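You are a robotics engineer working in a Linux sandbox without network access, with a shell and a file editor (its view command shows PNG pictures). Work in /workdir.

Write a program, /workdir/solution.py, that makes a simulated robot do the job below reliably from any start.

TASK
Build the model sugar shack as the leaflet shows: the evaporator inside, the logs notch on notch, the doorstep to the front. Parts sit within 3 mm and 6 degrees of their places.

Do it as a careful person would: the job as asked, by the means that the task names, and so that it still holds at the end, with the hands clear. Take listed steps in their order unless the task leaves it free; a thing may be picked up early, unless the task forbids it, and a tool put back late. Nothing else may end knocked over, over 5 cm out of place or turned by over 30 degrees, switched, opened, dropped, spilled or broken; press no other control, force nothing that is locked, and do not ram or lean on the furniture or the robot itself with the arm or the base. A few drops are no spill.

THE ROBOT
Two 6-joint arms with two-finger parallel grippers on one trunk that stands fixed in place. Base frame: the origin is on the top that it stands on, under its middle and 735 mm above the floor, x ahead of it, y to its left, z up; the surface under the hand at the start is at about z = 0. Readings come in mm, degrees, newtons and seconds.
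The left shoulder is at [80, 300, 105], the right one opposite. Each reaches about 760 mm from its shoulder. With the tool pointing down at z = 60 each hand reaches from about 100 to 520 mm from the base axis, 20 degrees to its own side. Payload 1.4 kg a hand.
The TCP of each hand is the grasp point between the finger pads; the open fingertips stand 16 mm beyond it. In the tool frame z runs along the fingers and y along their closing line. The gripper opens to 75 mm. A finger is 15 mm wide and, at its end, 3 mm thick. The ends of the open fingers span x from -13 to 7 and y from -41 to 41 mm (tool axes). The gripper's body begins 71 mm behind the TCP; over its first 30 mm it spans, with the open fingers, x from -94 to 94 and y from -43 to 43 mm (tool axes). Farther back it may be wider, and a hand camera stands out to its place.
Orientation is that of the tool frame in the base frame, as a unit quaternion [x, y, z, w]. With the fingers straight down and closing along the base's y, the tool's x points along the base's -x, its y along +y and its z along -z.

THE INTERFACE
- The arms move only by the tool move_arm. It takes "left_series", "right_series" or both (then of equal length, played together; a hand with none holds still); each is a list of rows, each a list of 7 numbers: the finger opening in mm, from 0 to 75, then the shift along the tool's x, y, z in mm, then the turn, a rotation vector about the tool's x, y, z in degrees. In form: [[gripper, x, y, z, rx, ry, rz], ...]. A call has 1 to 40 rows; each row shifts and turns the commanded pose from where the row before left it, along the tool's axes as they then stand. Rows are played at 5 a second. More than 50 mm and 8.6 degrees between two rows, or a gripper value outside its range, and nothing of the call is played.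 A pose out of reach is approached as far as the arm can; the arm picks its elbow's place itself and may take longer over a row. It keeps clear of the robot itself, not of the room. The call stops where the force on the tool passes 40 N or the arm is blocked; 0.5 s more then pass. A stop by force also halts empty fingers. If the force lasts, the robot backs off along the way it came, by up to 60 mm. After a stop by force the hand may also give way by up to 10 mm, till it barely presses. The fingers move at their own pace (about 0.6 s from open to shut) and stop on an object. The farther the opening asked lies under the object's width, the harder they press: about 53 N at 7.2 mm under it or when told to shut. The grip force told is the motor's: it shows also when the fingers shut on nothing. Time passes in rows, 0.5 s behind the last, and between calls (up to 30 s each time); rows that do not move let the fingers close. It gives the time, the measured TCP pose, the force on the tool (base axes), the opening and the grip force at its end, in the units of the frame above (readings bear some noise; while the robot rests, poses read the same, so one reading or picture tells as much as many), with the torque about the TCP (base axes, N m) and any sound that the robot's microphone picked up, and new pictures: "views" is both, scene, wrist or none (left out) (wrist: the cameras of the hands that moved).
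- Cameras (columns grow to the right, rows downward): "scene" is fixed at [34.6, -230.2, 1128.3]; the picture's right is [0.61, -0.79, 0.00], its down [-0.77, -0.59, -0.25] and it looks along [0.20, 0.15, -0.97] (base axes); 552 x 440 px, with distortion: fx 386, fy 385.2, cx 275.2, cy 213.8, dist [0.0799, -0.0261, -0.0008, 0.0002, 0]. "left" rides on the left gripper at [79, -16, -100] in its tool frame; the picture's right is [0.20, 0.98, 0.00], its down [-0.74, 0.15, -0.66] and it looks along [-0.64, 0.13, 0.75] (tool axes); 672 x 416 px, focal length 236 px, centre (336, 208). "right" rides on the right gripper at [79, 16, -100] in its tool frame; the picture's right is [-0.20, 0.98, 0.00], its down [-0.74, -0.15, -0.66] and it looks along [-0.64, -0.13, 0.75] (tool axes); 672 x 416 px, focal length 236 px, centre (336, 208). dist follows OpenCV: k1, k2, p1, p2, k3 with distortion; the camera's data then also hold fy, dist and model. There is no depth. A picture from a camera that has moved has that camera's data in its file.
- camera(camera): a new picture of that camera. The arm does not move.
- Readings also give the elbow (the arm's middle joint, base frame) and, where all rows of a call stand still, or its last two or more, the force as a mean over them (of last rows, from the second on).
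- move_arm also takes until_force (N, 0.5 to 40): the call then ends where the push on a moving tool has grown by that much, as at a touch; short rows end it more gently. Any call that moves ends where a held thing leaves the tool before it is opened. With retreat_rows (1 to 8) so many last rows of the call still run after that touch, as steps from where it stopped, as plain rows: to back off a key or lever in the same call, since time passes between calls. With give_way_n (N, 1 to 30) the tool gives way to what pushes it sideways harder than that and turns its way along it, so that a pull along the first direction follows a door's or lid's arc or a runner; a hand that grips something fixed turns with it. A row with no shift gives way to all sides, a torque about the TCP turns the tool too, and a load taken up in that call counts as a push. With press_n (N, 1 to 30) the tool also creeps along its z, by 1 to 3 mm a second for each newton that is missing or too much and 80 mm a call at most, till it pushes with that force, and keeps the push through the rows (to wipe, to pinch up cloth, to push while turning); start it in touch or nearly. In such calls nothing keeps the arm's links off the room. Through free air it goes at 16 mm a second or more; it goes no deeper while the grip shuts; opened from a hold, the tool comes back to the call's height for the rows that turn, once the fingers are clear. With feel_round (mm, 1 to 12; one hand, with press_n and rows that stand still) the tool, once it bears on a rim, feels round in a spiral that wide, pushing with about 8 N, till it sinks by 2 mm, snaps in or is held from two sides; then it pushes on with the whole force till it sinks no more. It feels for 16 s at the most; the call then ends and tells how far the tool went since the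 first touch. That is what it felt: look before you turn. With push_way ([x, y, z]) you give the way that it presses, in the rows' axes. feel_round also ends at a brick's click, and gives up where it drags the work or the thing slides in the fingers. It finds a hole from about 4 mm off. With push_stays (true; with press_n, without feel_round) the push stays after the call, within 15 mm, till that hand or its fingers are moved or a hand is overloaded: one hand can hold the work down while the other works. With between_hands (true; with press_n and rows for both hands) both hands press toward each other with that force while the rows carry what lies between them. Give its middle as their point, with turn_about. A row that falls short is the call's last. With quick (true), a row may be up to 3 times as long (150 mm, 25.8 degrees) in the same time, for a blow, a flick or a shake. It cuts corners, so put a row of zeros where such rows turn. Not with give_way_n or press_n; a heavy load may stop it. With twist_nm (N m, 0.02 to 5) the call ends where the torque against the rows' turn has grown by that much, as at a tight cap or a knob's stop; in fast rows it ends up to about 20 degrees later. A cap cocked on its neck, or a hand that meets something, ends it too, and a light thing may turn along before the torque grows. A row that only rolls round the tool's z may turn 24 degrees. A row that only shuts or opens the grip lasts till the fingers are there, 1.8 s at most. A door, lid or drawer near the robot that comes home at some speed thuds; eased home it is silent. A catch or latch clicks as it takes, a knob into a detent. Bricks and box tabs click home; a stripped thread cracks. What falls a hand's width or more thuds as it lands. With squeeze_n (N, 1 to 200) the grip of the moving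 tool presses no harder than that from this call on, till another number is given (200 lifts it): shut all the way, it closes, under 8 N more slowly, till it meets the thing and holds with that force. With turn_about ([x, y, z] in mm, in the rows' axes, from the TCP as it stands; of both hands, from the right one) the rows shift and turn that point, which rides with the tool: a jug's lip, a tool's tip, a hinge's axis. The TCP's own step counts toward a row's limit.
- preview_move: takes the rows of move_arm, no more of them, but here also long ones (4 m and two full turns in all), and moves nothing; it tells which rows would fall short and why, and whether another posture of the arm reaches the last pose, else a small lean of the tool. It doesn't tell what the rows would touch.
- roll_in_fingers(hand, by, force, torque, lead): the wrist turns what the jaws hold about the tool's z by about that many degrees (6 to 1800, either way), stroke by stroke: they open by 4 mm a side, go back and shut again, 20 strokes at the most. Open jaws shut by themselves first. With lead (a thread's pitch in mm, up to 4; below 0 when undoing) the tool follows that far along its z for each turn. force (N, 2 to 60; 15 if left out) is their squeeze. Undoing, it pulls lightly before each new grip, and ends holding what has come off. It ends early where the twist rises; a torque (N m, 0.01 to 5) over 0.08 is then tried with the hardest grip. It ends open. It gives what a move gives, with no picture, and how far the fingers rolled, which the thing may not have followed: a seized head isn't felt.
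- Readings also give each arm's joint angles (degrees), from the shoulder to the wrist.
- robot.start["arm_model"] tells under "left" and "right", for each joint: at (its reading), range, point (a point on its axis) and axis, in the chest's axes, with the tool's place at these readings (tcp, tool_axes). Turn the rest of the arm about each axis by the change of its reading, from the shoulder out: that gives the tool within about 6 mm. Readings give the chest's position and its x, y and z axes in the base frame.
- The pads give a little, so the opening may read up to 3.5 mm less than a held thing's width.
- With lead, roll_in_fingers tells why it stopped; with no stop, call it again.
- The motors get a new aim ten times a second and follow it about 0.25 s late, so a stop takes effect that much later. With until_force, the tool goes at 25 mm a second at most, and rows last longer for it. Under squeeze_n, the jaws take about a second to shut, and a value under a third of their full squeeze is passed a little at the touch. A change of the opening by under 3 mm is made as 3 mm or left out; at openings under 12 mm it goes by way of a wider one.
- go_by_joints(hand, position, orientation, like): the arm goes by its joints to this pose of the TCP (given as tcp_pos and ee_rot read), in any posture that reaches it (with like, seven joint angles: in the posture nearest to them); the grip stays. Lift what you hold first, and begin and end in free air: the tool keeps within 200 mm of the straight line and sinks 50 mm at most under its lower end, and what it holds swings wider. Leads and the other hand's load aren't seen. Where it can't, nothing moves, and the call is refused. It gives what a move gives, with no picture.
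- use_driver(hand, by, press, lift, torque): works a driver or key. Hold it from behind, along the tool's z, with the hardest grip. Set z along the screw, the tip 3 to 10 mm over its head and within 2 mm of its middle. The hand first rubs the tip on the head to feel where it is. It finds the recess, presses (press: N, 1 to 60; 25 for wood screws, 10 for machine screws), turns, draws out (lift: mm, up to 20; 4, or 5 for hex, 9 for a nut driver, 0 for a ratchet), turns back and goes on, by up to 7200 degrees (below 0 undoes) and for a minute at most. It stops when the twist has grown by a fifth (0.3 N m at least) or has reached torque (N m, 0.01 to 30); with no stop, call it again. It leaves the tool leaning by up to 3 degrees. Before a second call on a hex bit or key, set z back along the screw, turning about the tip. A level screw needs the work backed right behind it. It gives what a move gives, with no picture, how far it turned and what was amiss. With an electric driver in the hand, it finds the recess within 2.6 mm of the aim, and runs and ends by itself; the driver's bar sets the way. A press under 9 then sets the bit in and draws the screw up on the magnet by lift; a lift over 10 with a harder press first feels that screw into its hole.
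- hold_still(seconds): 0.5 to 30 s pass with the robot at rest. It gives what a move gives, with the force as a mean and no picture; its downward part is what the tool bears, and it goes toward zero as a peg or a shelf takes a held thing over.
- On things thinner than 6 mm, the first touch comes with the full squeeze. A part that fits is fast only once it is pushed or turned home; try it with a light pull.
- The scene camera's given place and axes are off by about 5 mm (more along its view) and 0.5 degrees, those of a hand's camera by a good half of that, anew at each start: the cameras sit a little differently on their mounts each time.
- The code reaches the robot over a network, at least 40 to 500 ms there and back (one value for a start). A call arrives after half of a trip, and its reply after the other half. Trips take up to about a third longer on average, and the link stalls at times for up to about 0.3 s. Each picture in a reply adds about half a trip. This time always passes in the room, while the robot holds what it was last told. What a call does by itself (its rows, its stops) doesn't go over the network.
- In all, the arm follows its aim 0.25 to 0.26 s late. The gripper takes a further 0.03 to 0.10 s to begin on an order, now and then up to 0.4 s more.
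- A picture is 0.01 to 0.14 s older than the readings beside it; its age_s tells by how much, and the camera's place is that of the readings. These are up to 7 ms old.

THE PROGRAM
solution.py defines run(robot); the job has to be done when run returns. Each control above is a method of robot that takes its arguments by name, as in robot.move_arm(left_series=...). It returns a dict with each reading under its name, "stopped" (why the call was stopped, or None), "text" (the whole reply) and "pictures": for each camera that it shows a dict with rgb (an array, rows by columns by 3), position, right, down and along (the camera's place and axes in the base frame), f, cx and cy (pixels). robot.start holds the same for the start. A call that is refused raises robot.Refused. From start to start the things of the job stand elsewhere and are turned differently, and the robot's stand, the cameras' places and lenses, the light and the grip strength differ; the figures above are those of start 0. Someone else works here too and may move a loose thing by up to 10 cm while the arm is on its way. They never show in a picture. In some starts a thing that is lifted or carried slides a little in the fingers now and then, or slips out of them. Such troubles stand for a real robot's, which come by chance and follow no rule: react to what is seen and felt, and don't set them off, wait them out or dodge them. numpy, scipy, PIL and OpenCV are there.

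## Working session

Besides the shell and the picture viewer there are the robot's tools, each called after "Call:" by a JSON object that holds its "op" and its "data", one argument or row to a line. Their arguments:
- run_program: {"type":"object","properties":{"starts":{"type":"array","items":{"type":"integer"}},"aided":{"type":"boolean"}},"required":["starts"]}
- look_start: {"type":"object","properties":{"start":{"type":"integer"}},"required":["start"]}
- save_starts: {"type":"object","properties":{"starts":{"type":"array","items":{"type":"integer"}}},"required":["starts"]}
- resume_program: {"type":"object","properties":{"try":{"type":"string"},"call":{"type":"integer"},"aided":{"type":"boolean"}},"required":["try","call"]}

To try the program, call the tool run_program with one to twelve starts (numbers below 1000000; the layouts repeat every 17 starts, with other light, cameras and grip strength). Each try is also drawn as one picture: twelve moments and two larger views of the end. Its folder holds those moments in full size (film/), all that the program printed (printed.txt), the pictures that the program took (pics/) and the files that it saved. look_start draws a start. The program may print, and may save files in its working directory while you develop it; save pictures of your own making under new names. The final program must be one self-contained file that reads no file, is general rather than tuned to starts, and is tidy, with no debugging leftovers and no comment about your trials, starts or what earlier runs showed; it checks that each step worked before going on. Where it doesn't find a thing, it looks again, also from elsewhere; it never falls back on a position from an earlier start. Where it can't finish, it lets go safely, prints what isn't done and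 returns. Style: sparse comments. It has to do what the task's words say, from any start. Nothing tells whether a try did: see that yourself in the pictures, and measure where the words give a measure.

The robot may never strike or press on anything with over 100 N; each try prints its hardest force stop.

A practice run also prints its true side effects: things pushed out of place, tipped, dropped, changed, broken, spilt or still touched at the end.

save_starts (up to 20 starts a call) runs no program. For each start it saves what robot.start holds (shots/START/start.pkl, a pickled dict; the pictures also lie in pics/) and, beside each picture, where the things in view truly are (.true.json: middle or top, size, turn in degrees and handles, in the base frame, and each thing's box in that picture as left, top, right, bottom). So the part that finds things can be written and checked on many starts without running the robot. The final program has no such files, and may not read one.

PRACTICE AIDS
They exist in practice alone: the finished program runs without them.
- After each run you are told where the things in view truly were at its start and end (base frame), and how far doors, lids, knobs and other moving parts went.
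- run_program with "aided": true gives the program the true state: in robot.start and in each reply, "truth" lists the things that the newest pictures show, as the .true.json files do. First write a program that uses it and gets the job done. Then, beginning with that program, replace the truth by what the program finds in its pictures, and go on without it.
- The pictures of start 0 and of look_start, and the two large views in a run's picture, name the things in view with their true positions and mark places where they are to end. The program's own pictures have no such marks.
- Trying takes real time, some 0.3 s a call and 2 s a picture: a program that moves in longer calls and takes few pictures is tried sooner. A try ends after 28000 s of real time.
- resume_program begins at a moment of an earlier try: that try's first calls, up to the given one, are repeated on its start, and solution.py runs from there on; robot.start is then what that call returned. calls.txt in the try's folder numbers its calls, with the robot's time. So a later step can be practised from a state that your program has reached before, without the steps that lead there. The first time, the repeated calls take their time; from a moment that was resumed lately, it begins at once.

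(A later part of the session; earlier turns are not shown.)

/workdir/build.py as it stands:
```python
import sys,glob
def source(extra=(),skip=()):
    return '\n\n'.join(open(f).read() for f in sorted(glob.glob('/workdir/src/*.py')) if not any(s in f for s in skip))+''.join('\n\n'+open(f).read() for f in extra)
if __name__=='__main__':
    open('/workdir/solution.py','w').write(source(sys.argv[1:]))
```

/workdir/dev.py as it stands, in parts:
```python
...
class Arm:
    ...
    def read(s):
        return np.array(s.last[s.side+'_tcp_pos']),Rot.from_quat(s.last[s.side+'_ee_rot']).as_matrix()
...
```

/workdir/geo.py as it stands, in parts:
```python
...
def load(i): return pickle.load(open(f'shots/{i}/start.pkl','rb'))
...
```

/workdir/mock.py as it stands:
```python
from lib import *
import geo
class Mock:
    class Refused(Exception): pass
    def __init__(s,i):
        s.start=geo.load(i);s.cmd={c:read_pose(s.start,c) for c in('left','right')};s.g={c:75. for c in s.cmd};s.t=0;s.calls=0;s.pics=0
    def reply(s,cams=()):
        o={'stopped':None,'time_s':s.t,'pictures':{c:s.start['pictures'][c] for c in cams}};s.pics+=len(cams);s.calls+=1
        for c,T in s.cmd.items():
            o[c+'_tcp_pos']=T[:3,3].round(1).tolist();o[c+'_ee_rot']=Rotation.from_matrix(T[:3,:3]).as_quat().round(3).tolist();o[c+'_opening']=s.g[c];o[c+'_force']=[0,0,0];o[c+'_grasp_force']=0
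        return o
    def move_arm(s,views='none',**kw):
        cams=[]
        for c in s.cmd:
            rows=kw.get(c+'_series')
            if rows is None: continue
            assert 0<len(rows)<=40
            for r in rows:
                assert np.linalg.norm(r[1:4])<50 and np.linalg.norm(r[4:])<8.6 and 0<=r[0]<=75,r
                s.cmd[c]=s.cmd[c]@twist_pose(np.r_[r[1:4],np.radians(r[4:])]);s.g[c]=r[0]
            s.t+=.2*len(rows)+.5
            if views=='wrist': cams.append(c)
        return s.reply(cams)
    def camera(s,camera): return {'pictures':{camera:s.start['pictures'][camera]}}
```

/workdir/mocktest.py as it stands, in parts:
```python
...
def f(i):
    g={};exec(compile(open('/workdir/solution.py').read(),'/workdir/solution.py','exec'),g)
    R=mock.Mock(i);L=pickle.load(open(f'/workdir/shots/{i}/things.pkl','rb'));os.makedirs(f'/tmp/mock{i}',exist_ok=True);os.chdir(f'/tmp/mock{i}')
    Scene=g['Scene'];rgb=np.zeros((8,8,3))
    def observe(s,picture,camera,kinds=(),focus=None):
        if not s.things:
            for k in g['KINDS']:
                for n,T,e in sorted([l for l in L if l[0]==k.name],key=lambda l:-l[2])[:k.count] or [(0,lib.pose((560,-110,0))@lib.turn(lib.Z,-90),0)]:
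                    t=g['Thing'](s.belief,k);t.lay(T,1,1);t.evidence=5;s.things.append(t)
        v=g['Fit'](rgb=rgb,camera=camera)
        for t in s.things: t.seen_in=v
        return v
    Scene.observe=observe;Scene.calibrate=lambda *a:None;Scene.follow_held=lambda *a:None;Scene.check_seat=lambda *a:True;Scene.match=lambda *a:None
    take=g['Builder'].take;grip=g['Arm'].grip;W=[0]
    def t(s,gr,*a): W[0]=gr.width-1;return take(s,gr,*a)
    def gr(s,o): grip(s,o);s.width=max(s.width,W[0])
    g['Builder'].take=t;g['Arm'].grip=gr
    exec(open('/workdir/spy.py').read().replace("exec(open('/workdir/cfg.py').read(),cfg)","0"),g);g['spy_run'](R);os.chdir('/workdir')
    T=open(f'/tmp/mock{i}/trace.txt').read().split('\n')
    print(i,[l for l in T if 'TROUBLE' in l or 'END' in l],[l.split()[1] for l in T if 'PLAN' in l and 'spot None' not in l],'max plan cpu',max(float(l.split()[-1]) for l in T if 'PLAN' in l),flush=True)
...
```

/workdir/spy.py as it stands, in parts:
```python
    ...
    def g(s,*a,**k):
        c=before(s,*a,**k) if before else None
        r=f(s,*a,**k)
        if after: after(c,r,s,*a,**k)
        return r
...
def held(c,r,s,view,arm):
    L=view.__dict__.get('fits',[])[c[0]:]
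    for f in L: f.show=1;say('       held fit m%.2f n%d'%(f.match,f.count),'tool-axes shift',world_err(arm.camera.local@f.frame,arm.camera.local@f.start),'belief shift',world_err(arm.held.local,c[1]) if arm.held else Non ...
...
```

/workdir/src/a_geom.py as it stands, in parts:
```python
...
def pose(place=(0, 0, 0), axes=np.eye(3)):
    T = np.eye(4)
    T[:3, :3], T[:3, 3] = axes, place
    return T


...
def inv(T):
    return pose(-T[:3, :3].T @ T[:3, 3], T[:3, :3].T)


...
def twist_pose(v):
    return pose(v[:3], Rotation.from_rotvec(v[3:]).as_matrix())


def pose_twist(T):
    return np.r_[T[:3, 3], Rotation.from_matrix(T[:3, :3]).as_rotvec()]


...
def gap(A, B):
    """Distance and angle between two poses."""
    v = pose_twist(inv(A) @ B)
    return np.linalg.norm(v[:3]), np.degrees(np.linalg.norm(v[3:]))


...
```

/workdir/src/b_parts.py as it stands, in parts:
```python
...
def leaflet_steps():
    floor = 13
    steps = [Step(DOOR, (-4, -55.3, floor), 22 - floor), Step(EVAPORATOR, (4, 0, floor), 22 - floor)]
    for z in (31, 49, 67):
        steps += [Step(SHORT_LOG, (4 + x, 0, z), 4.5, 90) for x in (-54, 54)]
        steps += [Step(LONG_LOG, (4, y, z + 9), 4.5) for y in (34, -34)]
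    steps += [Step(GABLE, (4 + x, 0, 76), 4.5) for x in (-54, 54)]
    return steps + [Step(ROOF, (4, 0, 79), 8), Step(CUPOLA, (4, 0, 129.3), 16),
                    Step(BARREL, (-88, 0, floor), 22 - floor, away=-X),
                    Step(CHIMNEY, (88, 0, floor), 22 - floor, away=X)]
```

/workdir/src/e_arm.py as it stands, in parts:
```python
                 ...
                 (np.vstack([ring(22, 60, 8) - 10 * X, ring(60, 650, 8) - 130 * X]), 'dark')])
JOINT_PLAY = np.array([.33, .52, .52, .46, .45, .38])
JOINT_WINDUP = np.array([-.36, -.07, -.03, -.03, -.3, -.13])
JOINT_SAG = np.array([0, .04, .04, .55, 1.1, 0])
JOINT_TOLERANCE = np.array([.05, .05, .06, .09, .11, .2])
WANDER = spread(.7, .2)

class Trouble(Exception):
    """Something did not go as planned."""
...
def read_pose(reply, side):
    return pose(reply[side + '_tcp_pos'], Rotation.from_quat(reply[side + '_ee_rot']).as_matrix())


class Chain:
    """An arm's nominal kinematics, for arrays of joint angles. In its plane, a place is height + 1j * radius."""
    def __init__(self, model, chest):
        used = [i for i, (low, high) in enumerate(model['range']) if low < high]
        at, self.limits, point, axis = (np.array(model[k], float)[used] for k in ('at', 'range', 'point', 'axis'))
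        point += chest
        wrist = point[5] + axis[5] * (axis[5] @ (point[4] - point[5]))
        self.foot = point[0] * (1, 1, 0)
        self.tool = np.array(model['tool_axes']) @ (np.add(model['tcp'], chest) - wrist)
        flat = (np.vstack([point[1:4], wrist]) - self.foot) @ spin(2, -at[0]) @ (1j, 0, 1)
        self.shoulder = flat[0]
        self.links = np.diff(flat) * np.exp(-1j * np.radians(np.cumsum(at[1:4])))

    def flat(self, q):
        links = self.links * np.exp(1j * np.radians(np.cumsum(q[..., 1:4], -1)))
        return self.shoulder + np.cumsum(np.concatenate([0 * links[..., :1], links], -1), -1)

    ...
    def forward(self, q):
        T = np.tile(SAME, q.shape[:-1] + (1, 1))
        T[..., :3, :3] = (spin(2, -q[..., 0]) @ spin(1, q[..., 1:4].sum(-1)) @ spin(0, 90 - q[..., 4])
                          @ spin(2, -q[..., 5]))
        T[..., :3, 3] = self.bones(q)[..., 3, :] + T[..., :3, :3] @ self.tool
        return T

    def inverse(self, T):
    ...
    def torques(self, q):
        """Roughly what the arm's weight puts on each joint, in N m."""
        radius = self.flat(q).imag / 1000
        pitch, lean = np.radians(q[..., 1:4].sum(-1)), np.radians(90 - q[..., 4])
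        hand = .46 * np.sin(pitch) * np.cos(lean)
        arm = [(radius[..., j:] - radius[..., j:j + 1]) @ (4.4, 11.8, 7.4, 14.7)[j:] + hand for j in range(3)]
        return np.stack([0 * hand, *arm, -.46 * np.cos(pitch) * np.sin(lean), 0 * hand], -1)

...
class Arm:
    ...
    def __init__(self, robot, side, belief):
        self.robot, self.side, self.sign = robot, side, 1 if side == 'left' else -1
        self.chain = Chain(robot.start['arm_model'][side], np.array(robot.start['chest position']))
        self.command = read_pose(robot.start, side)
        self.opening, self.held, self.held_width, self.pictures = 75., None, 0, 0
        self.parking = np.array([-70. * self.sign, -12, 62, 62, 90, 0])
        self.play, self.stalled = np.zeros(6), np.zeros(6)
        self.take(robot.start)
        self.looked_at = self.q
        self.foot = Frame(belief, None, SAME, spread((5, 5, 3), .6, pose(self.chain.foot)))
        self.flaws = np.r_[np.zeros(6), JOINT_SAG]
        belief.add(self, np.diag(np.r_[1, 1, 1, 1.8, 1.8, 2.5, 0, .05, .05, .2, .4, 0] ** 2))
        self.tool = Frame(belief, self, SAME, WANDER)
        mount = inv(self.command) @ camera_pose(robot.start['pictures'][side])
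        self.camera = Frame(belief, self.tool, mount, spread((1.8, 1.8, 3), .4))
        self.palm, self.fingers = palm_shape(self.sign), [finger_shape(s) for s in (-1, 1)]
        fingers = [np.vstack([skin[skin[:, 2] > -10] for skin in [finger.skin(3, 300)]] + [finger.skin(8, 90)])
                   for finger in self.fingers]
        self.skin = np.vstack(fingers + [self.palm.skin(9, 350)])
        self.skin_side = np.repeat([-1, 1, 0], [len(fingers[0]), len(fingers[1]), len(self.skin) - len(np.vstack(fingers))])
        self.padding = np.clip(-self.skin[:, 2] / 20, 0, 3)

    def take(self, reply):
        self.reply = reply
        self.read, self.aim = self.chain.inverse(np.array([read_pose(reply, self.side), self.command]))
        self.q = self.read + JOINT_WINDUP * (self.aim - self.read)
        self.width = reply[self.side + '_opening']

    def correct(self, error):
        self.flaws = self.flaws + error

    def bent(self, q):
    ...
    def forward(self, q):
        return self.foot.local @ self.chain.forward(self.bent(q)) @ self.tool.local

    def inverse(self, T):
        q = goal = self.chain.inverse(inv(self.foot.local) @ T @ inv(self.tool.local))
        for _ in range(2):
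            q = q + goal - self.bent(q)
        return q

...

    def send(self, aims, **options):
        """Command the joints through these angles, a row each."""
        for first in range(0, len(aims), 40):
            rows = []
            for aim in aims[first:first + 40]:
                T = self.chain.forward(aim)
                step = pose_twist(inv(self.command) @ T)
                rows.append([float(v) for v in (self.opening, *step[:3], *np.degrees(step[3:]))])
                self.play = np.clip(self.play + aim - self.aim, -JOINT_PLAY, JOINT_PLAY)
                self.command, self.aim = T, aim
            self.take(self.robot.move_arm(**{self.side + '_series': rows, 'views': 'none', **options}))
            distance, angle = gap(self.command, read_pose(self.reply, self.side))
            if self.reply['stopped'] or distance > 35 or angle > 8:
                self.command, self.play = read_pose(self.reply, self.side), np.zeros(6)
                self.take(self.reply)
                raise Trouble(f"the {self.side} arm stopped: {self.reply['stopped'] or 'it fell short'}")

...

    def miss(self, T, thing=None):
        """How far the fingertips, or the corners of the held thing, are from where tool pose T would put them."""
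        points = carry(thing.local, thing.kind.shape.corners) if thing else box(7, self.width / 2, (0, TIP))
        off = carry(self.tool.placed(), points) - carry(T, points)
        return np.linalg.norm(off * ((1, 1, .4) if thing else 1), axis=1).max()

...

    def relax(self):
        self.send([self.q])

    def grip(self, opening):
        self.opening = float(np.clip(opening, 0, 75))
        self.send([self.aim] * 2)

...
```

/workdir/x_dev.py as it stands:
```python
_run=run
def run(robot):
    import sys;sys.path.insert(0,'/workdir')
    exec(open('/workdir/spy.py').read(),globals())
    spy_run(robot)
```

```bash
cd /workdir && python3 - <<'E'
import re
s=open('src/e_arm.py').read()
s=s.replace('''JOINT_PLAY = np.array([.33, .52, .52, .46, .45, .38])
JOINT_WINDUP = np.array([-.36, -.07, -.03, -.03, -.3, -.13])
JOINT_SAG = np.array([0, .04, .04, .55, 1.1, 0])
JOINT_TOLERANCE = np.array([.05, .05, .06, .09, .11, .2])
''','''JOINT_FRICTION, FRICTION_PER_LOAD = np.array([.14, .4, .44, .34, .32, .29]), np.array([0, .03, 0, 0, 0, 0])
JOINT_DROOP = np.array([0, -.06, -.07, 0, 0, 0])
JOINT_SAG = np.array([0, .04, .04, .55, 1.1, 0])
JOINT_TOLERANCE = np.array([.04, .06, .07, .09, .11, .18])
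''')
s=s.replace('''        used = [i for i, (low, high) in enumerate(model['range']) if low < high]
        at, self.limits, point, axis = (np.array(model[k], float)[used] for k in ('at', 'range', 'point', 'axis'))
        point += chest
''','''        self.used = np.array([low < high for low, high in model['range']])
        at, limits, point, axis = (np.array(model[k], float)[self.used] for k in ('at', 'range', 'point', 'axis'))
        self.mirror = -np.sign(axis[0, 2])
        at, self.limits, point = self.mirrored(at), np.sort(self.mirrored(limits.T).T), point + chest
''')
s=s.replace('''    def flat(self, q):
        links =''','''    def mirrored(self, q):
        """Joint readings as angles of the chain, and the other way round."""
        return q * (self.mirror, 1, 1, 1, self.mirror, self.mirror) + (0, 0, 0, 0, 90 - 90 * self.mirror, 0)

    def flat(self, q):
        links =''')
s=s.replace('''        self.command = read_pose(robot.start, side)
        self.opening, self.held, self.held_width, self.pictures = 75., None, 0, 0
        self.parking = np.array([-70. * self.sign, -12, 62, 62, 90, 0])
        self.play, self.stalled = np.zeros(6), np.zeros(6)
        self.take(robot.start)
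        self.looked_at = self.q
''','''        self.opening, self.held, self.held_width, self.pictures = 75., None, 0, 0
        self.parking = np.array([-70. * self.sign, -12, 62, 62, 90, 0])
        self.take(robot.start)
        self.aim, self.looked_at, self.push = self.q, self.q, np.zeros(6)
''')
s=s.replace("mount = inv(self.command) @","mount = inv(read_pose(robot.start, side)) @")
a=s.index('    def take(self, reply):');b=s.index('    def correct(self, error):')
s=s[:a]+'''    def take(self, reply):
        """Joint angles from their readings, refined by the finer reading of the TCP."""
        q = self.chain.mirrored(np.array(reply[self.side + '_joint angles'])[self.chain.used])
        place = self.chain.forward(q)[:3, 3]
        J = (self.chain.forward(q + np.eye(6) / 100)[:, :3, 3] - place) * 100
        self.q = q + J @ np.linalg.solve(J.T @ J + 7 * np.eye(3), reply[self.side + '_tcp_pos'] - place)
        self.reply, self.width = reply, reply[self.side + '_opening']

'''+s[b:]
a=s.index('    def send(self, aims');b=s.index('    def miss(self')
s=s[:a]+'''    def check(self, reply, aim):
        """Take in the reply to a move, and make sure that the arm and its load have arrived."""
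        self.take(reply)
        self.aim = aim
        distance, angle = gap(self.chain.forward(aim), self.chain.forward(self.q))
        if reply['stopped'] or distance > 35 or angle > 8:
            self.aim = self.q
            self.relax()
            raise Trouble(f"the {self.side} arm stopped: {reply['stopped'] or 'it fell short'}")
        if self.held and self.width < self.held_width - 6:
            raise Trouble(f'the {self.held.kind.name} slipped out of the fingers')

    def send(self, aims, **options):
        """Command the joints through these angles, a row each."""
        for first in range(0, len(aims), 40):
            T = self.chain.forward(np.array([self.aim] + aims[first:first + 40]))
            steps = [pose_twist(inv(A) @ B) for A, B in zip(T, T[1:])]
            rows = [[float(v) for v in (self.opening, *step[:3], *np.degrees(step[3:]))] for step in steps]
            self.check(self.robot.move_arm(**{self.side + '_series': rows, 'views': 'none', **options}),
                       aims[first:first + 40][-1])

    def aim_at(self, aim):
        """Give the motors exactly these angles, close to where they stand."""
        T, like = self.chain.forward(aim), np.zeros(len(self.chain.used))
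        like[self.chain.used] = self.chain.mirrored(aim)
        return self.robot.go_by_joints(hand=self.side, position=T[:3, 3].tolist(), like=like.tolist(),
                                       orientation=Rotation.from_matrix(T[:3, :3]).as_quat().tolist())

    def relax(self):
        self.aim = self.q + JOINT_DROOP
        self.take(self.aim_at(self.aim))

    def travel(self, path, pace=38):
        aims = []
        for a, b in zip([self.aim] + list(path), path):
            T = self.chain.forward(np.linspace(a, b, 9))
            distance, angle = np.max([gap(A, B) for A, B in zip(T, T[1:])], 0) * 8
            aims += list(np.linspace(a, b, 2 + int(max(distance / pace, angle / 7.5, abs(b - a).max() / 9)))[1:])
        before = aims[-2] if len(aims) > 1 else self.aim
        self.send(aims[:-1] + [aims[-1] + (before - aims[-1]) * share for share in (.3, 0)])
        self.push[:] = 0
        self.nudge(path[-1])

    def nudge(self, goal):
        """One closed-loop step of the joints toward the goal, against their friction."""
        error, before = goal - self.q, self.q
        way = np.sign(error) * (abs(error) > JOINT_TOLERANCE)
        friction = JOINT_FRICTION + FRICTION_PER_LOAD * abs(self.chain.torques(goal)) + .2 * np.minimum(abs(error), 1.3)
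        self.push *= self.push * way > 0
        aim = np.clip(goal + way * friction + self.push + JOINT_DROOP, *(self.chain.limits + (.2, -.2)).T)
        self.check(self.aim_at(aim), aim)
        stuck = (self.q - before) * way < .3 * abs(error)
        self.push = np.clip(self.push + .12 * way, -.5, .5) * stuck

'''+s[b:]
s=s.replace('''    def relax(self):
        self.send([self.q])

''','')
open('src/e_arm.py','w').write(s)

s=open('mock.py').read()
s='''from lib import *
import geo
class Mock:
    class Refused(Exception): pass
    def __init__(s,i):
        s.start=geo.load(i);s.cmd={c:read_pose(s.start,c) for c in('left','right')};s.g={c:75. for c in s.cmd};s.t=0;s.calls=0;s.pics=0;s.block=0
        s.ch={c:Chain(s.start['arm_model'][c],np.array(s.start['chest position'])) for c in s.cmd};s.q={c:s.ch[c].inverse(s.cmd[c]) for c in s.cmd};s.rng=np.random.default_rng(0)
    def track(s,c):
        a=s.ch[c].inverse(s.cmd[c]);r=np.array([.17,.6,.55,.42,.38,.35])*s.rng.uniform(.8,1.2,6);s.q[c]=np.clip(s.q[c],a-r,a+r)
    def reply(s,cams=()):
        o={'stopped':None,'time_s':s.t,'pictures':{c:s.start['pictures'][c] for c in cams}};s.pics+=len(cams);s.calls+=1
        for c,q in s.q.items():
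            T=s.ch[c].forward(q);j=s.ch[c].mirrored(q).round(1).tolist();o[c+'_joint angles']=j[:2]+[0]+j[2:]
            o[c+'_tcp_pos']=T[:3,3].round(1).tolist();o[c+'_ee_rot']=Rotation.from_matrix(T[:3,:3]).as_quat().round(3).tolist();o[c+'_opening']=max(s.g[c],s.block if s.g[c]<s.block-5 else 0);o[c+'_force']=[0,0,0];o[c+'_grasp_force']=0
        return o
    def move_arm(s,views='none',**kw):
        cams=[]
        for c in s.cmd:
            rows=kw.get(c+'_series')
            if rows is None: continue
            assert 0<len(rows)<=40
            for r in rows:
                assert np.linalg.norm(r[1:4])<50 and np.linalg.norm(r[4:])<8.6 and 0<=r[0]<=75,r
                s.cmd[c]=s.cmd[c]@twist_pose(np.r_[r[1:4],np.radians(r[4:])]);s.g[c]=r[0];s.track(c)
            s.t+=.2*len(rows)+.5
            if views=='wrist': cams.append(c)
        return s.reply(cams)
    def go_by_joints(s,hand,position,orientation,like):
        s.cmd[hand]=pose(position,Rotation.from_quat(orientation).as_matrix());s.track(hand);s.t+=.8;return s.reply()
    def camera(s,camera): return {'pictures':{camera:s.start['pictures'][camera]}}
'''
open('mock.py','w').write(s)
s=open('mocktest.py').read()
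s=s.replace('''take=g['Builder'].take;grip=g['Arm'].grip;W=[0]
    def t(s,gr,*a): W[0]=gr.width-1;return take(s,gr,*a)
    def gr(s,o): grip(s,o);s.width=max(s.width,W[0])
    g['Builder'].take=t;g['Arm'].grip=gr''','''take=g['Builder'].take
    def t(s,gr,*a): R.block=gr.width-1;return take(s,gr,*a)
    g['Builder'].take=t''')
open('mocktest.py','w').write(s)
s=open('src/b_parts.py').read()
s=s.replace('floor = 13','floor = 15')
open('src/b_parts.py','w').write(s)
E
grep -n "self.command\|self.read\b" src/*.py; python3 build.py x_dev.py; time python3 mocktest.py 2>&1 | cut -c1-400
```

```text
the left arm finds no free way
the left arm finds no free way
the left arm finds no free way
the left arm finds no free way
t309 calls 301 pics 43
1 [' TROUBLE the left arm finds no free way call 301', ' TROUBLE the left arm finds no free way call 301', ' TROUBLE the left arm finds no free way call 301', ' TROUBLE the left arm finds no free way call 301', 'END t309 calls 301 pics 43 cpu 12'] [] max plan cpu 2.1
the right arm finds no free way
the right arm finds no free way
the right arm finds no free way
the left arm finds no free way
the left arm finds no free way
the left arm finds no free way
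the left arm finds no free way
t376 calls 374 pics 53
0 [' TROUBLE the right arm finds no free way call 85', ' TROUBLE the right arm finds no free way call 85', ' TROUBLE the right arm finds no free way call 85', ' TROUBLE the left arm finds no free way call 374', ' TROUBLE the left arm finds no free way call 374', ' TROUBLE the left arm finds no free way call 374', ' TROUBLE the left arm finds no free way call 374', 'END t376 calls 374 pics 53 cpu 1
the left arm finds no free way
the left arm finds no free way
the left arm finds no free way
the left arm finds no free way
t93 calls 72 pics 13
3 [' TROUBLE the left arm finds no free way call 72', ' TROUBLE the left arm finds no free way call 72', ' TROUBLE the left arm finds no free way call 72', ' TROUBLE the left arm finds no free way call 72', 'END t93 calls 72 pics 13 cpu 23'] [] max plan cpu 0.0
the left arm finds no free way
the left arm finds no free way
the left arm finds no free way
the left arm finds no free way
the left arm finds no free way
the left arm finds no free way
t405 calls 408 pics 58
2 [' TROUBLE the left arm finds no free way call 83', ' TROUBLE the left arm finds no free way call 83', ' TROUBLE the left arm finds no free way call 408', ' TROUBLE the left arm finds no free way call 408', ' TROUBLE the left arm finds no free way call 408', ' TROUBLE the left arm finds no free way call 408', 'END t405 calls 408 pics 58 cpu 31'] [] max plan cpu 3.1
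the left arm finds no free way
the left arm finds no free way
the left arm finds no free way
the left arm finds no free way
t144 calls 125 pics 20
5 [' TROUBLE the left arm finds no free way call 125', ' TROUBLE the left arm finds no free way call 125', ' TROUBLE the left arm finds no free way call 125', ' TROUBLE the left arm finds no free way call 125', 'END t144 calls 125 pics 20 cpu 38'] [] max plan cpu 0.7
the left arm finds no free way
the left arm finds no free way
the left arm finds no free way
the left arm finds no free way
t372 calls 362 pics 53
4 [' TROUBLE the left arm finds no free way call 362', ' TROUBLE the left arm finds no free way call 362', ' TROUBLE the left arm finds no free way call 362', ' TROUBLE the left arm finds no free way call 362', 'END t372 calls 362 pics 53 cpu 40'] [] max plan cpu 3.8
the left arm finds no free way
the left arm finds no free way
the left arm finds no free way
the left arm finds no free way
t135 calls 117 pics 18
6 [' TROUBLE the left arm finds no free way call 117', ' TROUBLE the left arm finds no free way call 117', ' TROUBLE the left arm finds no free way call 117', ' TROUBLE the left arm finds no free way call 117', 'END t135 calls 117 pics 18 cpu 45'] [] max plan cpu 0.4
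the left arm finds no free way
the left arm finds no free way
the left arm finds no free way
the left arm finds no free way
t133 calls 116 pics 18
7 [' TROUBLE the left arm finds no free way call 116', ' TROUBLE the left arm finds no free way call 116', ' TROUBLE the left arm finds no free way call 116', ' TROUBLE the left arm finds no free way call 116', 'END t133 calls 116 pics 18 cpu 48'] [] max plan cpu 0.5
the left arm finds no free way
the left arm finds no free way
the left arm finds no free way
the left arm finds no free way
t190 calls 167 pics 25
8 [' TROUBLE the left arm finds no free way call 167', ' TROUBLE the left arm finds no free way call 167', ' TROUBLE the left arm finds no free way call 167', ' TROUBLE the left arm finds no free way call 167', 'END t190 calls 167 pics 25 cpu 54'] [] max plan cpu 0.6
the left arm finds no free way
the left arm finds no free way
the left arm finds no free way
the left arm finds no free way
t296 calls 280 pics 38
10 [' TROUBLE the left arm finds no free way call 280', ' TROUBLE the left arm finds no free way call 280', ' TROUBLE the left arm finds no free way call 280', ' TROUBLE the left arm finds no free way call 280', 'END t296 calls 280 pics 38 cpu 68'] [] max plan cpu 3.1
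the right arm finds no free way
the right arm finds no free way
the right arm finds no free way
the right arm finds no free way
t215 calls 184 pics 28
9 [' TROUBLE the right arm finds no free way call 184', ' TROUBLE the right arm finds no free way call 184', ' TROUBLE the right arm finds no free way call 184', ' TROUBLE the right arm finds no free way call 184', 'END t215 calls 184 pics 28 cpu 73'] [] max plan cpu 4.7
the left arm finds no free way
the left arm finds no free way
the left arm finds no free way
the left arm finds no free way
t80 calls 71 pics 13
11 [' TROUBLE the left arm finds no free way call 71', ' TROUBLE the left arm finds no free way call 71', ' TROUBLE the left arm finds no free way call 71', ' TROUBLE the left arm finds no free way call 71', 'END t80 calls 71 pics 13 cpu 73'] [] max plan cpu 0.0
the left arm finds no free way
the left arm finds no free way
the left arm finds no free way
the left arm finds no free way
t99 calls 84 pics 15
12 [' TROUBLE the left arm finds no free way call 70', ' TROUBLE the left arm finds no free way call 70', ' TROUBLE the left arm finds no free way call 70', ' TROUBLE the left arm finds no free way call 84', 'END t99 calls 84 pics 15 cpu 79'] [] max plan cpu 0.0
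the left arm finds no free way
the left arm finds no free way
the left arm finds no free way
the left arm finds no free way
t144 calls 121 pics 20
13 [' TROUBLE the left arm finds no free way call 121', ' TROUBLE the left arm finds no free way call 121', ' TROUBLE the left arm finds no free way call 121', ' TROUBLE the left arm finds no free way call 121', 'END t144 calls 121 pics 20 cpu 80'] [] max plan cpu 0.4
the right arm finds no free way
the right arm finds no free way
the right arm finds no free way
the right arm finds no free way
t123 calls 109 pics 18
14 [' TROUBLE the right arm finds no free way call 109', ' TROUBLE the right arm finds no free way call 109', ' TROUBLE the right arm finds no free way call 109', ' TROUBLE the right arm finds no free way call 109', 'END t123 calls 109 pics 18 cpu 85'] [] max plan cpu 0.3
the right arm finds no free way
the right arm finds no free way
the left arm finds no free way
the left arm finds no free way
the left arm finds no free way
the left arm finds no free way
the left arm finds no free way
t325 calls 300 pics 43
15 [' TROUBLE the right arm finds no free way call 48', ' TROUBLE the right arm finds no free way call 48', ' TROUBLE the left arm finds no free way call 278', ' TROUBLE the left arm finds no free way call 300', ' TROUBLE the left arm finds no free way call 300', ' TROUBLE the left arm finds no free way call 300', ' TROUBLE the left arm finds no free way call 300', 'END t325 calls 300 pics 43 cpu 
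the left arm finds no free way
the left arm finds no free way
the left arm finds no free way
the left arm finds no free way
t254 calls 232 pics 35
16 [' TROUBLE the left arm finds no free way call 232', ' TROUBLE the left arm finds no free way call 232', ' TROUBLE the left arm finds no free way call 232', ' TROUBLE the left arm finds no free way call 232', 'END t254 calls 232 pics 35 cpu 97'] [] max plan cpu 2.5
real	1m43.198s
user	3m2.853s
sys	0m10.619s
```

```bash
cd /workdir && ls && wc -l src/*.py && cat src/a_geom.py src/b_parts.py
```

```text
T5.txt
__pycache__
all.py
all.txt
an1.py
an2.py
an3.py
an4.py
an5.py
an6.py
an7.py
ba.py
base004.pkl
build.py
cal.py
cfg.py
chain0.py
col.pkl
col0.py
crops.py
dev.py
fing.py
geo.py
kin.py
lib.py
lst.py
meas.py
meas006.pkl
meas2.py
mock.py
mocktest.py
mont.py
old_geom.py
old_vision.py
pics
plantest.py
plot.py
replay.py
rl.py
runs
shots
solution.py
spy.py
src
start0
t1.py
t10.py
t11.py
t12.py
t2.py
t20.py
t3.py
t4.py
t5.py
t6.py
t7.py
t8.py
t9.py
trace.py
train.py
view
x006.pkl
x_dev.py
x_dither.py
x_id.py
x_id2.py
x_id3.py
x_survey.py
  205 src/a_geom.py
  141 src/b_parts.py
   30 src/c0_colour.py
  338 src/c1_vision.py
   78 src/d_belief.py
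  278 src/e_arm.py
  156 src/f_plan.py
  229 src/g_scene.py
  246 src/h_job.py
 1701 total
"""Builds the model sugar shack: finds the parts with the hand cameras and sets them in the leaflet's order."""
import itertools
from functools import cache
from types import SimpleNamespace as Fit

import cv2
import numpy as np
from scipy.linalg import block_diag
from scipy.spatial import ConvexHull
from scipy.spatial.transform import Rotation

# ---------------------------------------------------------------- poses (4 x 4, mm, degrees)

X, Y, Z = np.eye(3)
SAME = np.eye(4)


def pose(place=(0, 0, 0), axes=np.eye(3)):
    T = np.eye(4)
    T[:3, :3], T[:3, 3] = axes, place
    return T


def turn(axis, degrees):
    return pose(axes=Rotation.from_rotvec(np.asarray(axis, float) * degrees, degrees=True).as_matrix())


def spin(axis, degrees):
    """Rotation matrices about the x, y or z axis (0, 1, 2) for an array of angles."""
    a = np.radians(degrees)
    R = np.zeros(np.shape(a) + (3, 3))
    i, j = (axis + 1) % 3, (axis + 2) % 3
    R[..., axis, axis] = 1
    R[..., i, i] = R[..., j, j] = np.cos(a)
    R[..., j, i], R[..., i, j] = np.sin(a), -np.sin(a)
    return R


def aligned(a, b):
    """The least turn that takes direction a to direction b."""
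    axis = np.cross(a, b)
    sine = np.linalg.norm(axis)
    return turn(axis / sine if sine > 1e-9 else X, np.degrees(np.arctan2(sine, np.dot(a, b))))


def inv(T):
    return pose(-T[:3, :3].T @ T[:3, 3], T[:3, :3].T)


def carry(T, points):
    return np.asarray(points, float) @ np.swapaxes(T[..., :3, :3], -1, -2) + T[..., None, :3, 3]


def shifted(T, by):
    T = T.copy()
    T[..., :3, 3] += by
    return T


def twist_pose(v):
    return pose(v[:3], Rotation.from_rotvec(v[3:]).as_matrix())


def pose_twist(T):
    return np.r_[T[:3, 3], Rotation.from_matrix(T[:3, :3]).as_rotvec()]


def adjoint(T):
    A = np.zeros((6, 6))
    A[:3, :3] = A[3:, 3:] = T[:3, :3]
    A[:3, 3:] = np.cross(T[:3, 3], T[:3, :3].T).T
    return A


def gap(A, B):
    """Distance and angle between two poses."""
    v = pose_twist(inv(A) @ B)
    return np.linalg.norm(v[:3]), np.degrees(np.linalg.norm(v[3:]))


def blend(A, B, share):
    return A @ twist_pose(pose_twist(inv(A) @ B) * share)


def spread(mm, degrees, axes=SAME):
    """Covariance of a pose from its standard deviations along the given axes."""
    A = adjoint(axes)
    return A * np.r_[np.broadcast_to(mm, 3), np.radians(np.broadcast_to(degrees, 3))] ** 2 @ A.T


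# ---------------------------------------------------------------- shapes

def box(x, y, z):
    spans = [s if isinstance(s, tuple) else (-s, s) for s in (x, y, z)]
    return np.array(list(itertools.product(*spans)), float)


def prism(outline, x):
    return np.array([(end, y, z) for end in (x if isinstance(x, tuple) else (-x, x)) for y, z in outline], float)


def ring(radius, z, sides=16):
    a = (np.arange(sides) + .5) * 2 * np.pi / sides
    return np.c_[radius * np.cos(a), radius * np.sin(a), np.full(sides, z)]


def lathe(*profile, sides=16):
    return np.vstack([ring(radius, z, sides) for radius, z in profile])


def rim(x, y, z):
    return np.array([(x[0], y[0], z), (x[1], y[0], z), (x[1], y[1], z), (x[0], y[1], z)], float)


class Shape:
    """A union of convex solids (corner points, material), with outlines drawn on upward faces."""

    def __init__(self, solids, outlines=()):
        self.solids = [(np.asarray(points, float), MATERIALS.index(material)) for points, material in solids]
        self.corners = np.vstack([points for points, _ in self.solids] + list(outlines))
        planes, self.first, face_material, edges, sides = [], [], [], [], []
        offset = 0
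        for points, material in self.solids:
            equations = ConvexHull(points).equations
            equations = equations[np.unique(equations.round(4) + 0., axis=0, return_index=True)[1]]
            on = np.abs(points @ equations[:, :3].T + equations[:, 3]) < 1e-3
            for a, b in zip(*np.nonzero(np.triu(on.T.astype(int) @ on == 2, 1))):
                edges.append(np.flatnonzero(on[:, a] & on[:, b]) + offset)
                sides.append((equations[a, :3], equations[b, :3]))
            self.first.append(len(planes))
            planes += list(equations)
            face_material += [material] * len(equations)
            offset += len(points)
        solid_edges = len(edges)
        for outline in outlines:
            edges += [(offset + i, offset + (i + 1) % len(outline)) for i in range(len(outline))]
            sides += [(Z, Z)] * len(outline)
            offset += len(outline)
        self.planes, self.edges, self.sides = np.array(planes), np.array(edges), np.array(sides)
        self.face_material = np.array(face_material)
        boxes = [np.c_[np.r_[np.eye(3), -np.eye(3)], np.r_[-points.max(0), points.min(0)]] for points, _ in self.solids]
        self.walls = np.vstack([np.r_[a, b] for a, b in zip(np.split(self.planes, self.first[1:]), boxes)])
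        self.drawn = np.arange(len(edges)) >= solid_edges
        self.sharp = self.drawn | ((self.sides[:, 0] * self.sides[:, 1]).sum(1) < .72)
        self.size = np.linalg.norm(np.ptp(self.corners, axis=0))

    def cast(self, origin, rays):
        """Depth and face of each ray's first hit (inf for a miss)."""
        slope = rays @ self.planes[:, :3].T
        slope[slope == 0] = 1e-12
        t = -(self.planes[:, :3] @ origin + self.planes[:, 3]) / slope
        entering = np.where(slope < 0, t, -np.inf)
        enter = np.maximum.reduceat(entering, self.first, axis=1)
        leave = np.minimum.reduceat(np.where(slope > 0, t, np.inf), self.first, axis=1)
        depth = np.where((enter < leave) & (enter > 0), enter, np.inf).min(1)
        return depth, (entering == depth[:, None]).argmax(1)

    def distance(self, points):
        """How far points are outside the shape (a lower bound; below zero inside)."""
        heights = self.walls[:, :3] @ points.T + self.walls[:, 3:]
        return np.min([part.max(0) for part in np.split(heights, self.first[1:] + 6 * np.arange(1, len(self.first)))], 0)

    def scatter(self, count):
        """Points spread over the surface, with their normals (as long as their share of area) and materials."""
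        faces, normals, materials = [], [], []
        for points, material in self.solids:
            hull = ConvexHull(points)
            faces += list(points[hull.simplices])
            normals += list(hull.equations[:, :3])
            materials += [material] * len(hull.simplices)
        faces = np.array(faces)
        total = np.cumsum(np.linalg.norm(np.cross(faces[:, 1] - faces[:, 0], faces[:, 2] - faces[:, 0]), axis=1)) / 2
        k = np.searchsorted(total, (np.arange(count) + .5) * total[-1] / count)
        points = (faces[k] * np.random.default_rng(0).dirichlet((1.3,) * 3, count)[..., None]).sum(1)
        normals, materials = np.array(normals)[k], np.array(materials)[k]
        bare = self.distance(points + .3 * normals) > 0
        return points[bare], normals[bare] * total[-1] / count, materials[bare]

    def skin(self, spacing, count):
        """Points along the edges and on the faces."""
        lines = [np.linspace(a, b, 2 + int(np.linalg.norm(b - a) / spacing)) for a, b in self.corners[self.edges]]
        points = np.vstack(lines + [self.scatter(count)[0]])
        return points[np.unique((points * 2 / spacing).round(), axis=0, return_index=True)[1]]


class Obstacles:
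    """The table and bodies (shape, pose) on it."""

    def __init__(self, bodies):
        corners = [carry(T, shape.corners) for shape, T in bodies]
        self.bodies = [(shape, inv(T)) for shape, T in bodies]
        self.low, self.high = np.array([c.min(0) for c in corners]), np.array([c.max(0) for c in corners])

    def clearance(self, balls, radii, most, table=True):
        """The room, up to most, that each set of balls has."""
        points, radii = balls.reshape(-1, 3), np.broadcast_to(radii, balls.shape[:2]).ravel()
        room = np.minimum(points[:, 2] - radii if table else np.inf + radii, most)
        low, high = points - (radii + most)[:, None], points + (radii + most)[:, None]
        for i in np.flatnonzero(((self.low < high.max(0)) & (self.high > low.min(0))).all(1)):
            near = np.flatnonzero(low[:, 2] < self.high[i, 2])
            near = near[((low[near] < self.high[i]) & (high[near] > self.low[i])).all(1)]
            if len(near):
                shape, back = self.bodies[i]
                room[near] = np.minimum(room[near], shape.distance(carry(back, points[near])) - radii[near])
        return room.reshape(balls.shape[:2]).min(1)
# ---------------------------------------------------------------- the kit

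MATERIALS = ['table', 'light wood', 'dark wood', 'green', 'red', 'blue', 'yellow', 'grey', 'dark', 'white', 'steel',
             'any']
TIP = 16
FINGER = [(TIP, -6, 3), (-10, -27, 7.5), (-32, -45, 17), (-50, -62, 24), (-62, -92, 25)]  # z, far x, thickness
HALF_TURNS = [SAME, turn(Z, 180)]
LOG_TURNS = HALF_TURNS + [turn(X, 180), turn(Y, 180)]


class Kind:
    """A kind of part. A pinch is (middle, closing axis, width, depths of the fingertips past the middle, cost)."""

    def __init__(self, name, count, shape, symmetries=(SAME,), pinches=(), lookalikes=(), yaws=(0, 360)):
        self.name, self.count, self.shape, self.yaws = name, count, shape, yaws
        self.symmetries, self.lookalikes = np.array(symmetries), lookalikes
        self.hull, self.surface = Shape([(shape.corners, 'grey')]), shape.scatter(500)
        self.skin = shape.skin(7, 200)
        volumes = [ConvexHull(points).volume for points, _ in shape.solids]
        self.middle = np.average([points.mean(0) for points, _ in shape.solids], 0, volumes)
        self.downs = self.stable_sides() if pinches else -Z[None]
        self.rests = [self.laid(aligned(down, -Z)) for i, down in enumerate(self.downs)
                      if not (self.symmetries[:, :3, :3] @ down @ self.downs[:i].T > .96).any()]
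        grasps = [(pose(middle) @ aligned(Y, side * np.array(axis, float)) @ turn(Y, angle), width, depths, cost)
                  for middle, axis, width, depths, cost in pinches for side in (1, -1) for angle in range(0, 360, 10)]
        grasps = [(G @ pose((0, 0, depth - TIP)), width, cost + .3 * (1 - depth / max(depths)))
                  for G, width, depths, cost in grasps for depth in depths]
        inner_faces = np.array([(x, y, z) for z, far, _ in FINGER for x in (far, far / 2, 7) for y in (-.5, .5)])
        inner_faces = np.vstack(np.linspace(inner_faces[:-6], inner_faces[6:], 9))
        grasps = [(G, width, cost) for G, width, cost in grasps
                  if shape.distance(carry(G, inner_faces * (1, width, 1))).min() > -.5]
        self.grasps, self.widths, self.costs = (np.array([grasp[i] for grasp in grasps]) for i in range(3))

    def stable_sides(self):
        """The directions that can point down as it lies on the table, upright first."""
        planes = self.hull.planes
        feet = self.middle - planes[:, :3] * (planes[:, :3] @ self.middle + planes[:, 3])[:, None]
        beyond = np.where(planes[:, :3] @ planes[:, :3].T < .995, feet @ planes[:, :3].T + planes[:, 3], -1)
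        downs = planes[beyond.max(1) < -.3, :3]
        return downs[np.argsort(downs[:, 2])]

    def laid(self, T):
        """The nearest pose in which it lies on the table."""
        downs = self.downs @ T[:3, :3].T
        T = pose(T[:3, 3]) @ aligned(downs[downs[:, 2].argmin()], -Z) @ pose(axes=T[:3, :3])
        return shifted(T, -Z * carry(T, self.shape.corners)[:, 2].min())


def log_solids(half, notch, material, sill=False):
    body = [tuple(corner) for corner in ring(9 / np.cos(np.pi / 12), 0, 12)[:, :2]]
    neck = [(s * y, t * z) for s in (-1, 1) for t in (-1, 1) for y, z in ((9, 2.41), (7.75, 4.5))]
    if sill:
        body, neck = ([(y, z) for y, z in outline if z > 0] + [(9, 0), (-9, 0)] for outline in (body, neck))
    solids = [prism(body, notch - 10)]
    for s in (-1, 1):
        solids += [prism(body, (s * (notch + 10), s * half)), prism(neck, (s * (notch - 10), s * (notch + 10)))]
    return [(points, material) for points in solids]


def log_kind(name, half, notch, material, offsets):
    pinches = [((x, 0, 0), turn(X, roll)[:3, 1], 18, (0, 2, 4, 6), abs(x) / 60)
               for roll in range(0, 180, 30) for x in offsets]
    lookalikes = [pose(x * X) for x in (-36, -16, 16, 36)] + [turn(X, roll) for roll in range(30, 180, 30)]
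    return Kind(name, 6, Shape(log_solids(half, notch, material)), LOG_TURNS, pinches, lookalikes)


def base_shape():
    sills = [(points + (4, y, 22), material) for y in (-34, 34)
             for points, material in log_solids(75, 54, 'dark wood', sill=True)]
    pockets = [rim((-25, 33), (-13, 13), 22), rim((-20, 12), (-65.3, -45.3), 22), rim((75, 101), (-13, 13), 22),
               ring(14, 22) - 88 * X]
    return Shape([(box(112, 74, (0, 22)), 'green')] + sills, pockets)


def gable_shape():
    solids = [prism([(-55, 4.5), (55, 4.5), (55, 10.5), (0, 49), (-55, 10.5)], 9), box(9, 24, (0, 4.5)),
              box(9, (44, 55), (0, 4.5)), box(9, (-55, -44), (0, 4.5))]
    return Shape([(points, 'grey') for points in solids])


def roof_shape():
    def slab(side, width, top, bottom):
        return [corner for t in (top, bottom) for corner in
                ((0, 50.3 - 1.22 * t), (side * (width - .573 * t), 50.3 - .7 * width - .819 * t))]

    solids = [box(29, 11, (42, 66))]
    for side in (-1, 1):
        solids.append(prism(slab(side, 64, 0, 3), 69))
        solids += [prism(slab(side, 61.3, 3, 9), (end * 65, end * 69)) for end in (-1, 1)]
    return Shape([(points, 'red') for points in solids])


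def around(step):
    return [turn(Z, angle) for angle in range(0, 360, step)]


LEAFLET = Kind('leaflet', 1, Shape([(prism([(0, 0), (4, 0), (148, 262), (144, 264)], 212), 'white')]),
               yaws=(-105, -75))
BASE = Kind('base', 1, base_shape(), lookalikes=[turn(Z, 180)])
ROOF = Kind('roof', 1, roof_shape(), HALF_TURNS, [((0, 0, 58), Y, 22, (6, 11), 0)])
CUPOLA = Kind('cupola', 1, Shape([(box(33.2, 16.1, (0, 19.5)), 'white'),
                                  (prism([(-18, 19.5), (18, 19.5), (0, 30)], 37.2), 'red')]),
              HALF_TURNS, [((0, 0, 19), Y, 36, (7, 12), 0)])
GABLE = Kind('gable', 2, gable_shape(), HALF_TURNS,
             [((0, y, z), X, 18, (6, 14), abs(y) / 60) for y, z in ((0, 30), (-18, 22), (18, 22))])
LONG_LOG = log_kind('long log', 75, 54, 'dark wood', (0, -12, 12, -22, 22, -32, 32))
SHORT_LOG = log_kind('short log', 55, 34, 'light wood', (0, -12, 12))
CHIMNEY = Kind('chimney', 1, Shape([(box(11.8, 11.8, (0, 58)), 'grey'), (lathe((6.5, 58), (6.5, 132)), 'any'),
                                    (lathe((10, 132), (1, 139.3)), 'steel')]), around(90),
               [((0, 0, 46), axis, 23.6, (6, 14), 0) for axis in (X, Y)]
               + [((0, 0, z), T[:3, 0], width, (6, 12), cost) for T in around(15)[:12]
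                  for z, width, cost in ((80, 13, .3), (100, 13, .4), (112, 13, .5), (120, 13, .5), (132, 20, 1.5))],
               around(30)[1:3])
EVAPORATOR = Kind('evaporator', 1, Shape([(box(27.9, 11.7, (0, 26)), 'dark'), (box(27, 11.4, (26, 33.7)), 'steel')]),
                  HALF_TURNS, [((0, 0, 22), Y, 23.4, (4, 8), 0), ((0, 0, 22), X, 55.8, (4, 8), .2)])
DOOR = Kind('door', 1, Shape([(box(14.8, 8.9, (0, 11.2)), 'grey'), (box(14.8, (1.2, 8.9), (11.2, 56)), 'blue')]),
            pinches=[((0, 5, 46), Y, 7.7, (4, 9), .2), ((0, 5, 42), X, 29.6, (4, 14), 0)],
            lookalikes=[pose((0, 10, 0)) @ turn(Z, 180)])
BARREL = Kind('barrel', 1, Shape([(lathe((11.6, 0), (13, 2.7), (13, 37.3), (11.6, 40), sides=24), 'yellow')]),
              around(30), [((0, 0, 27), T[:3, 0], 26, (4, 11), 0) for T in around(30)[:6]])
KINDS = [LEAFLET, BASE, ROOF, CUPOLA, BARREL, DOOR, GABLE, EVAPORATOR, CHIMNEY, LONG_LOG, SHORT_LOG]


class Step:
    """A part's place on the base, how deep it goes into what holds it, and from which side it comes."""

    def __init__(self, kind, place, depth, yaw=0, away=0 * Z):
        self.kind, self.seat, self.depth, self.away = kind, pose(place) @ turn(Z, yaw), depth, away
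        self.thing = None


def leaflet_steps():
    floor = 15
    steps = [Step(DOOR, (-4, -55.3, floor), 22 - floor), Step(EVAPORATOR, (4, 0, floor), 22 - floor)]
    for z in (31, 49, 67):
        steps += [Step(SHORT_LOG, (4 + x, 0, z), 4.5, 90) for x in (-54, 54)]
        steps += [Step(LONG_LOG, (4, y, z + 9), 4.5) for y in (34, -34)]
    steps += [Step(GABLE, (4 + x, 0, 76), 4.5) for x in (-54, 54)]
    return steps + [Step(ROOF, (4, 0, 79), 8), Step(CUPOLA, (4, 0, 129.3), 16),
                    Step(BARREL, (-88, 0, floor), 22 - floor, away=-X),
                    Step(CHIMNEY, (88, 0, floor), 22 - floor, away=X)]
```

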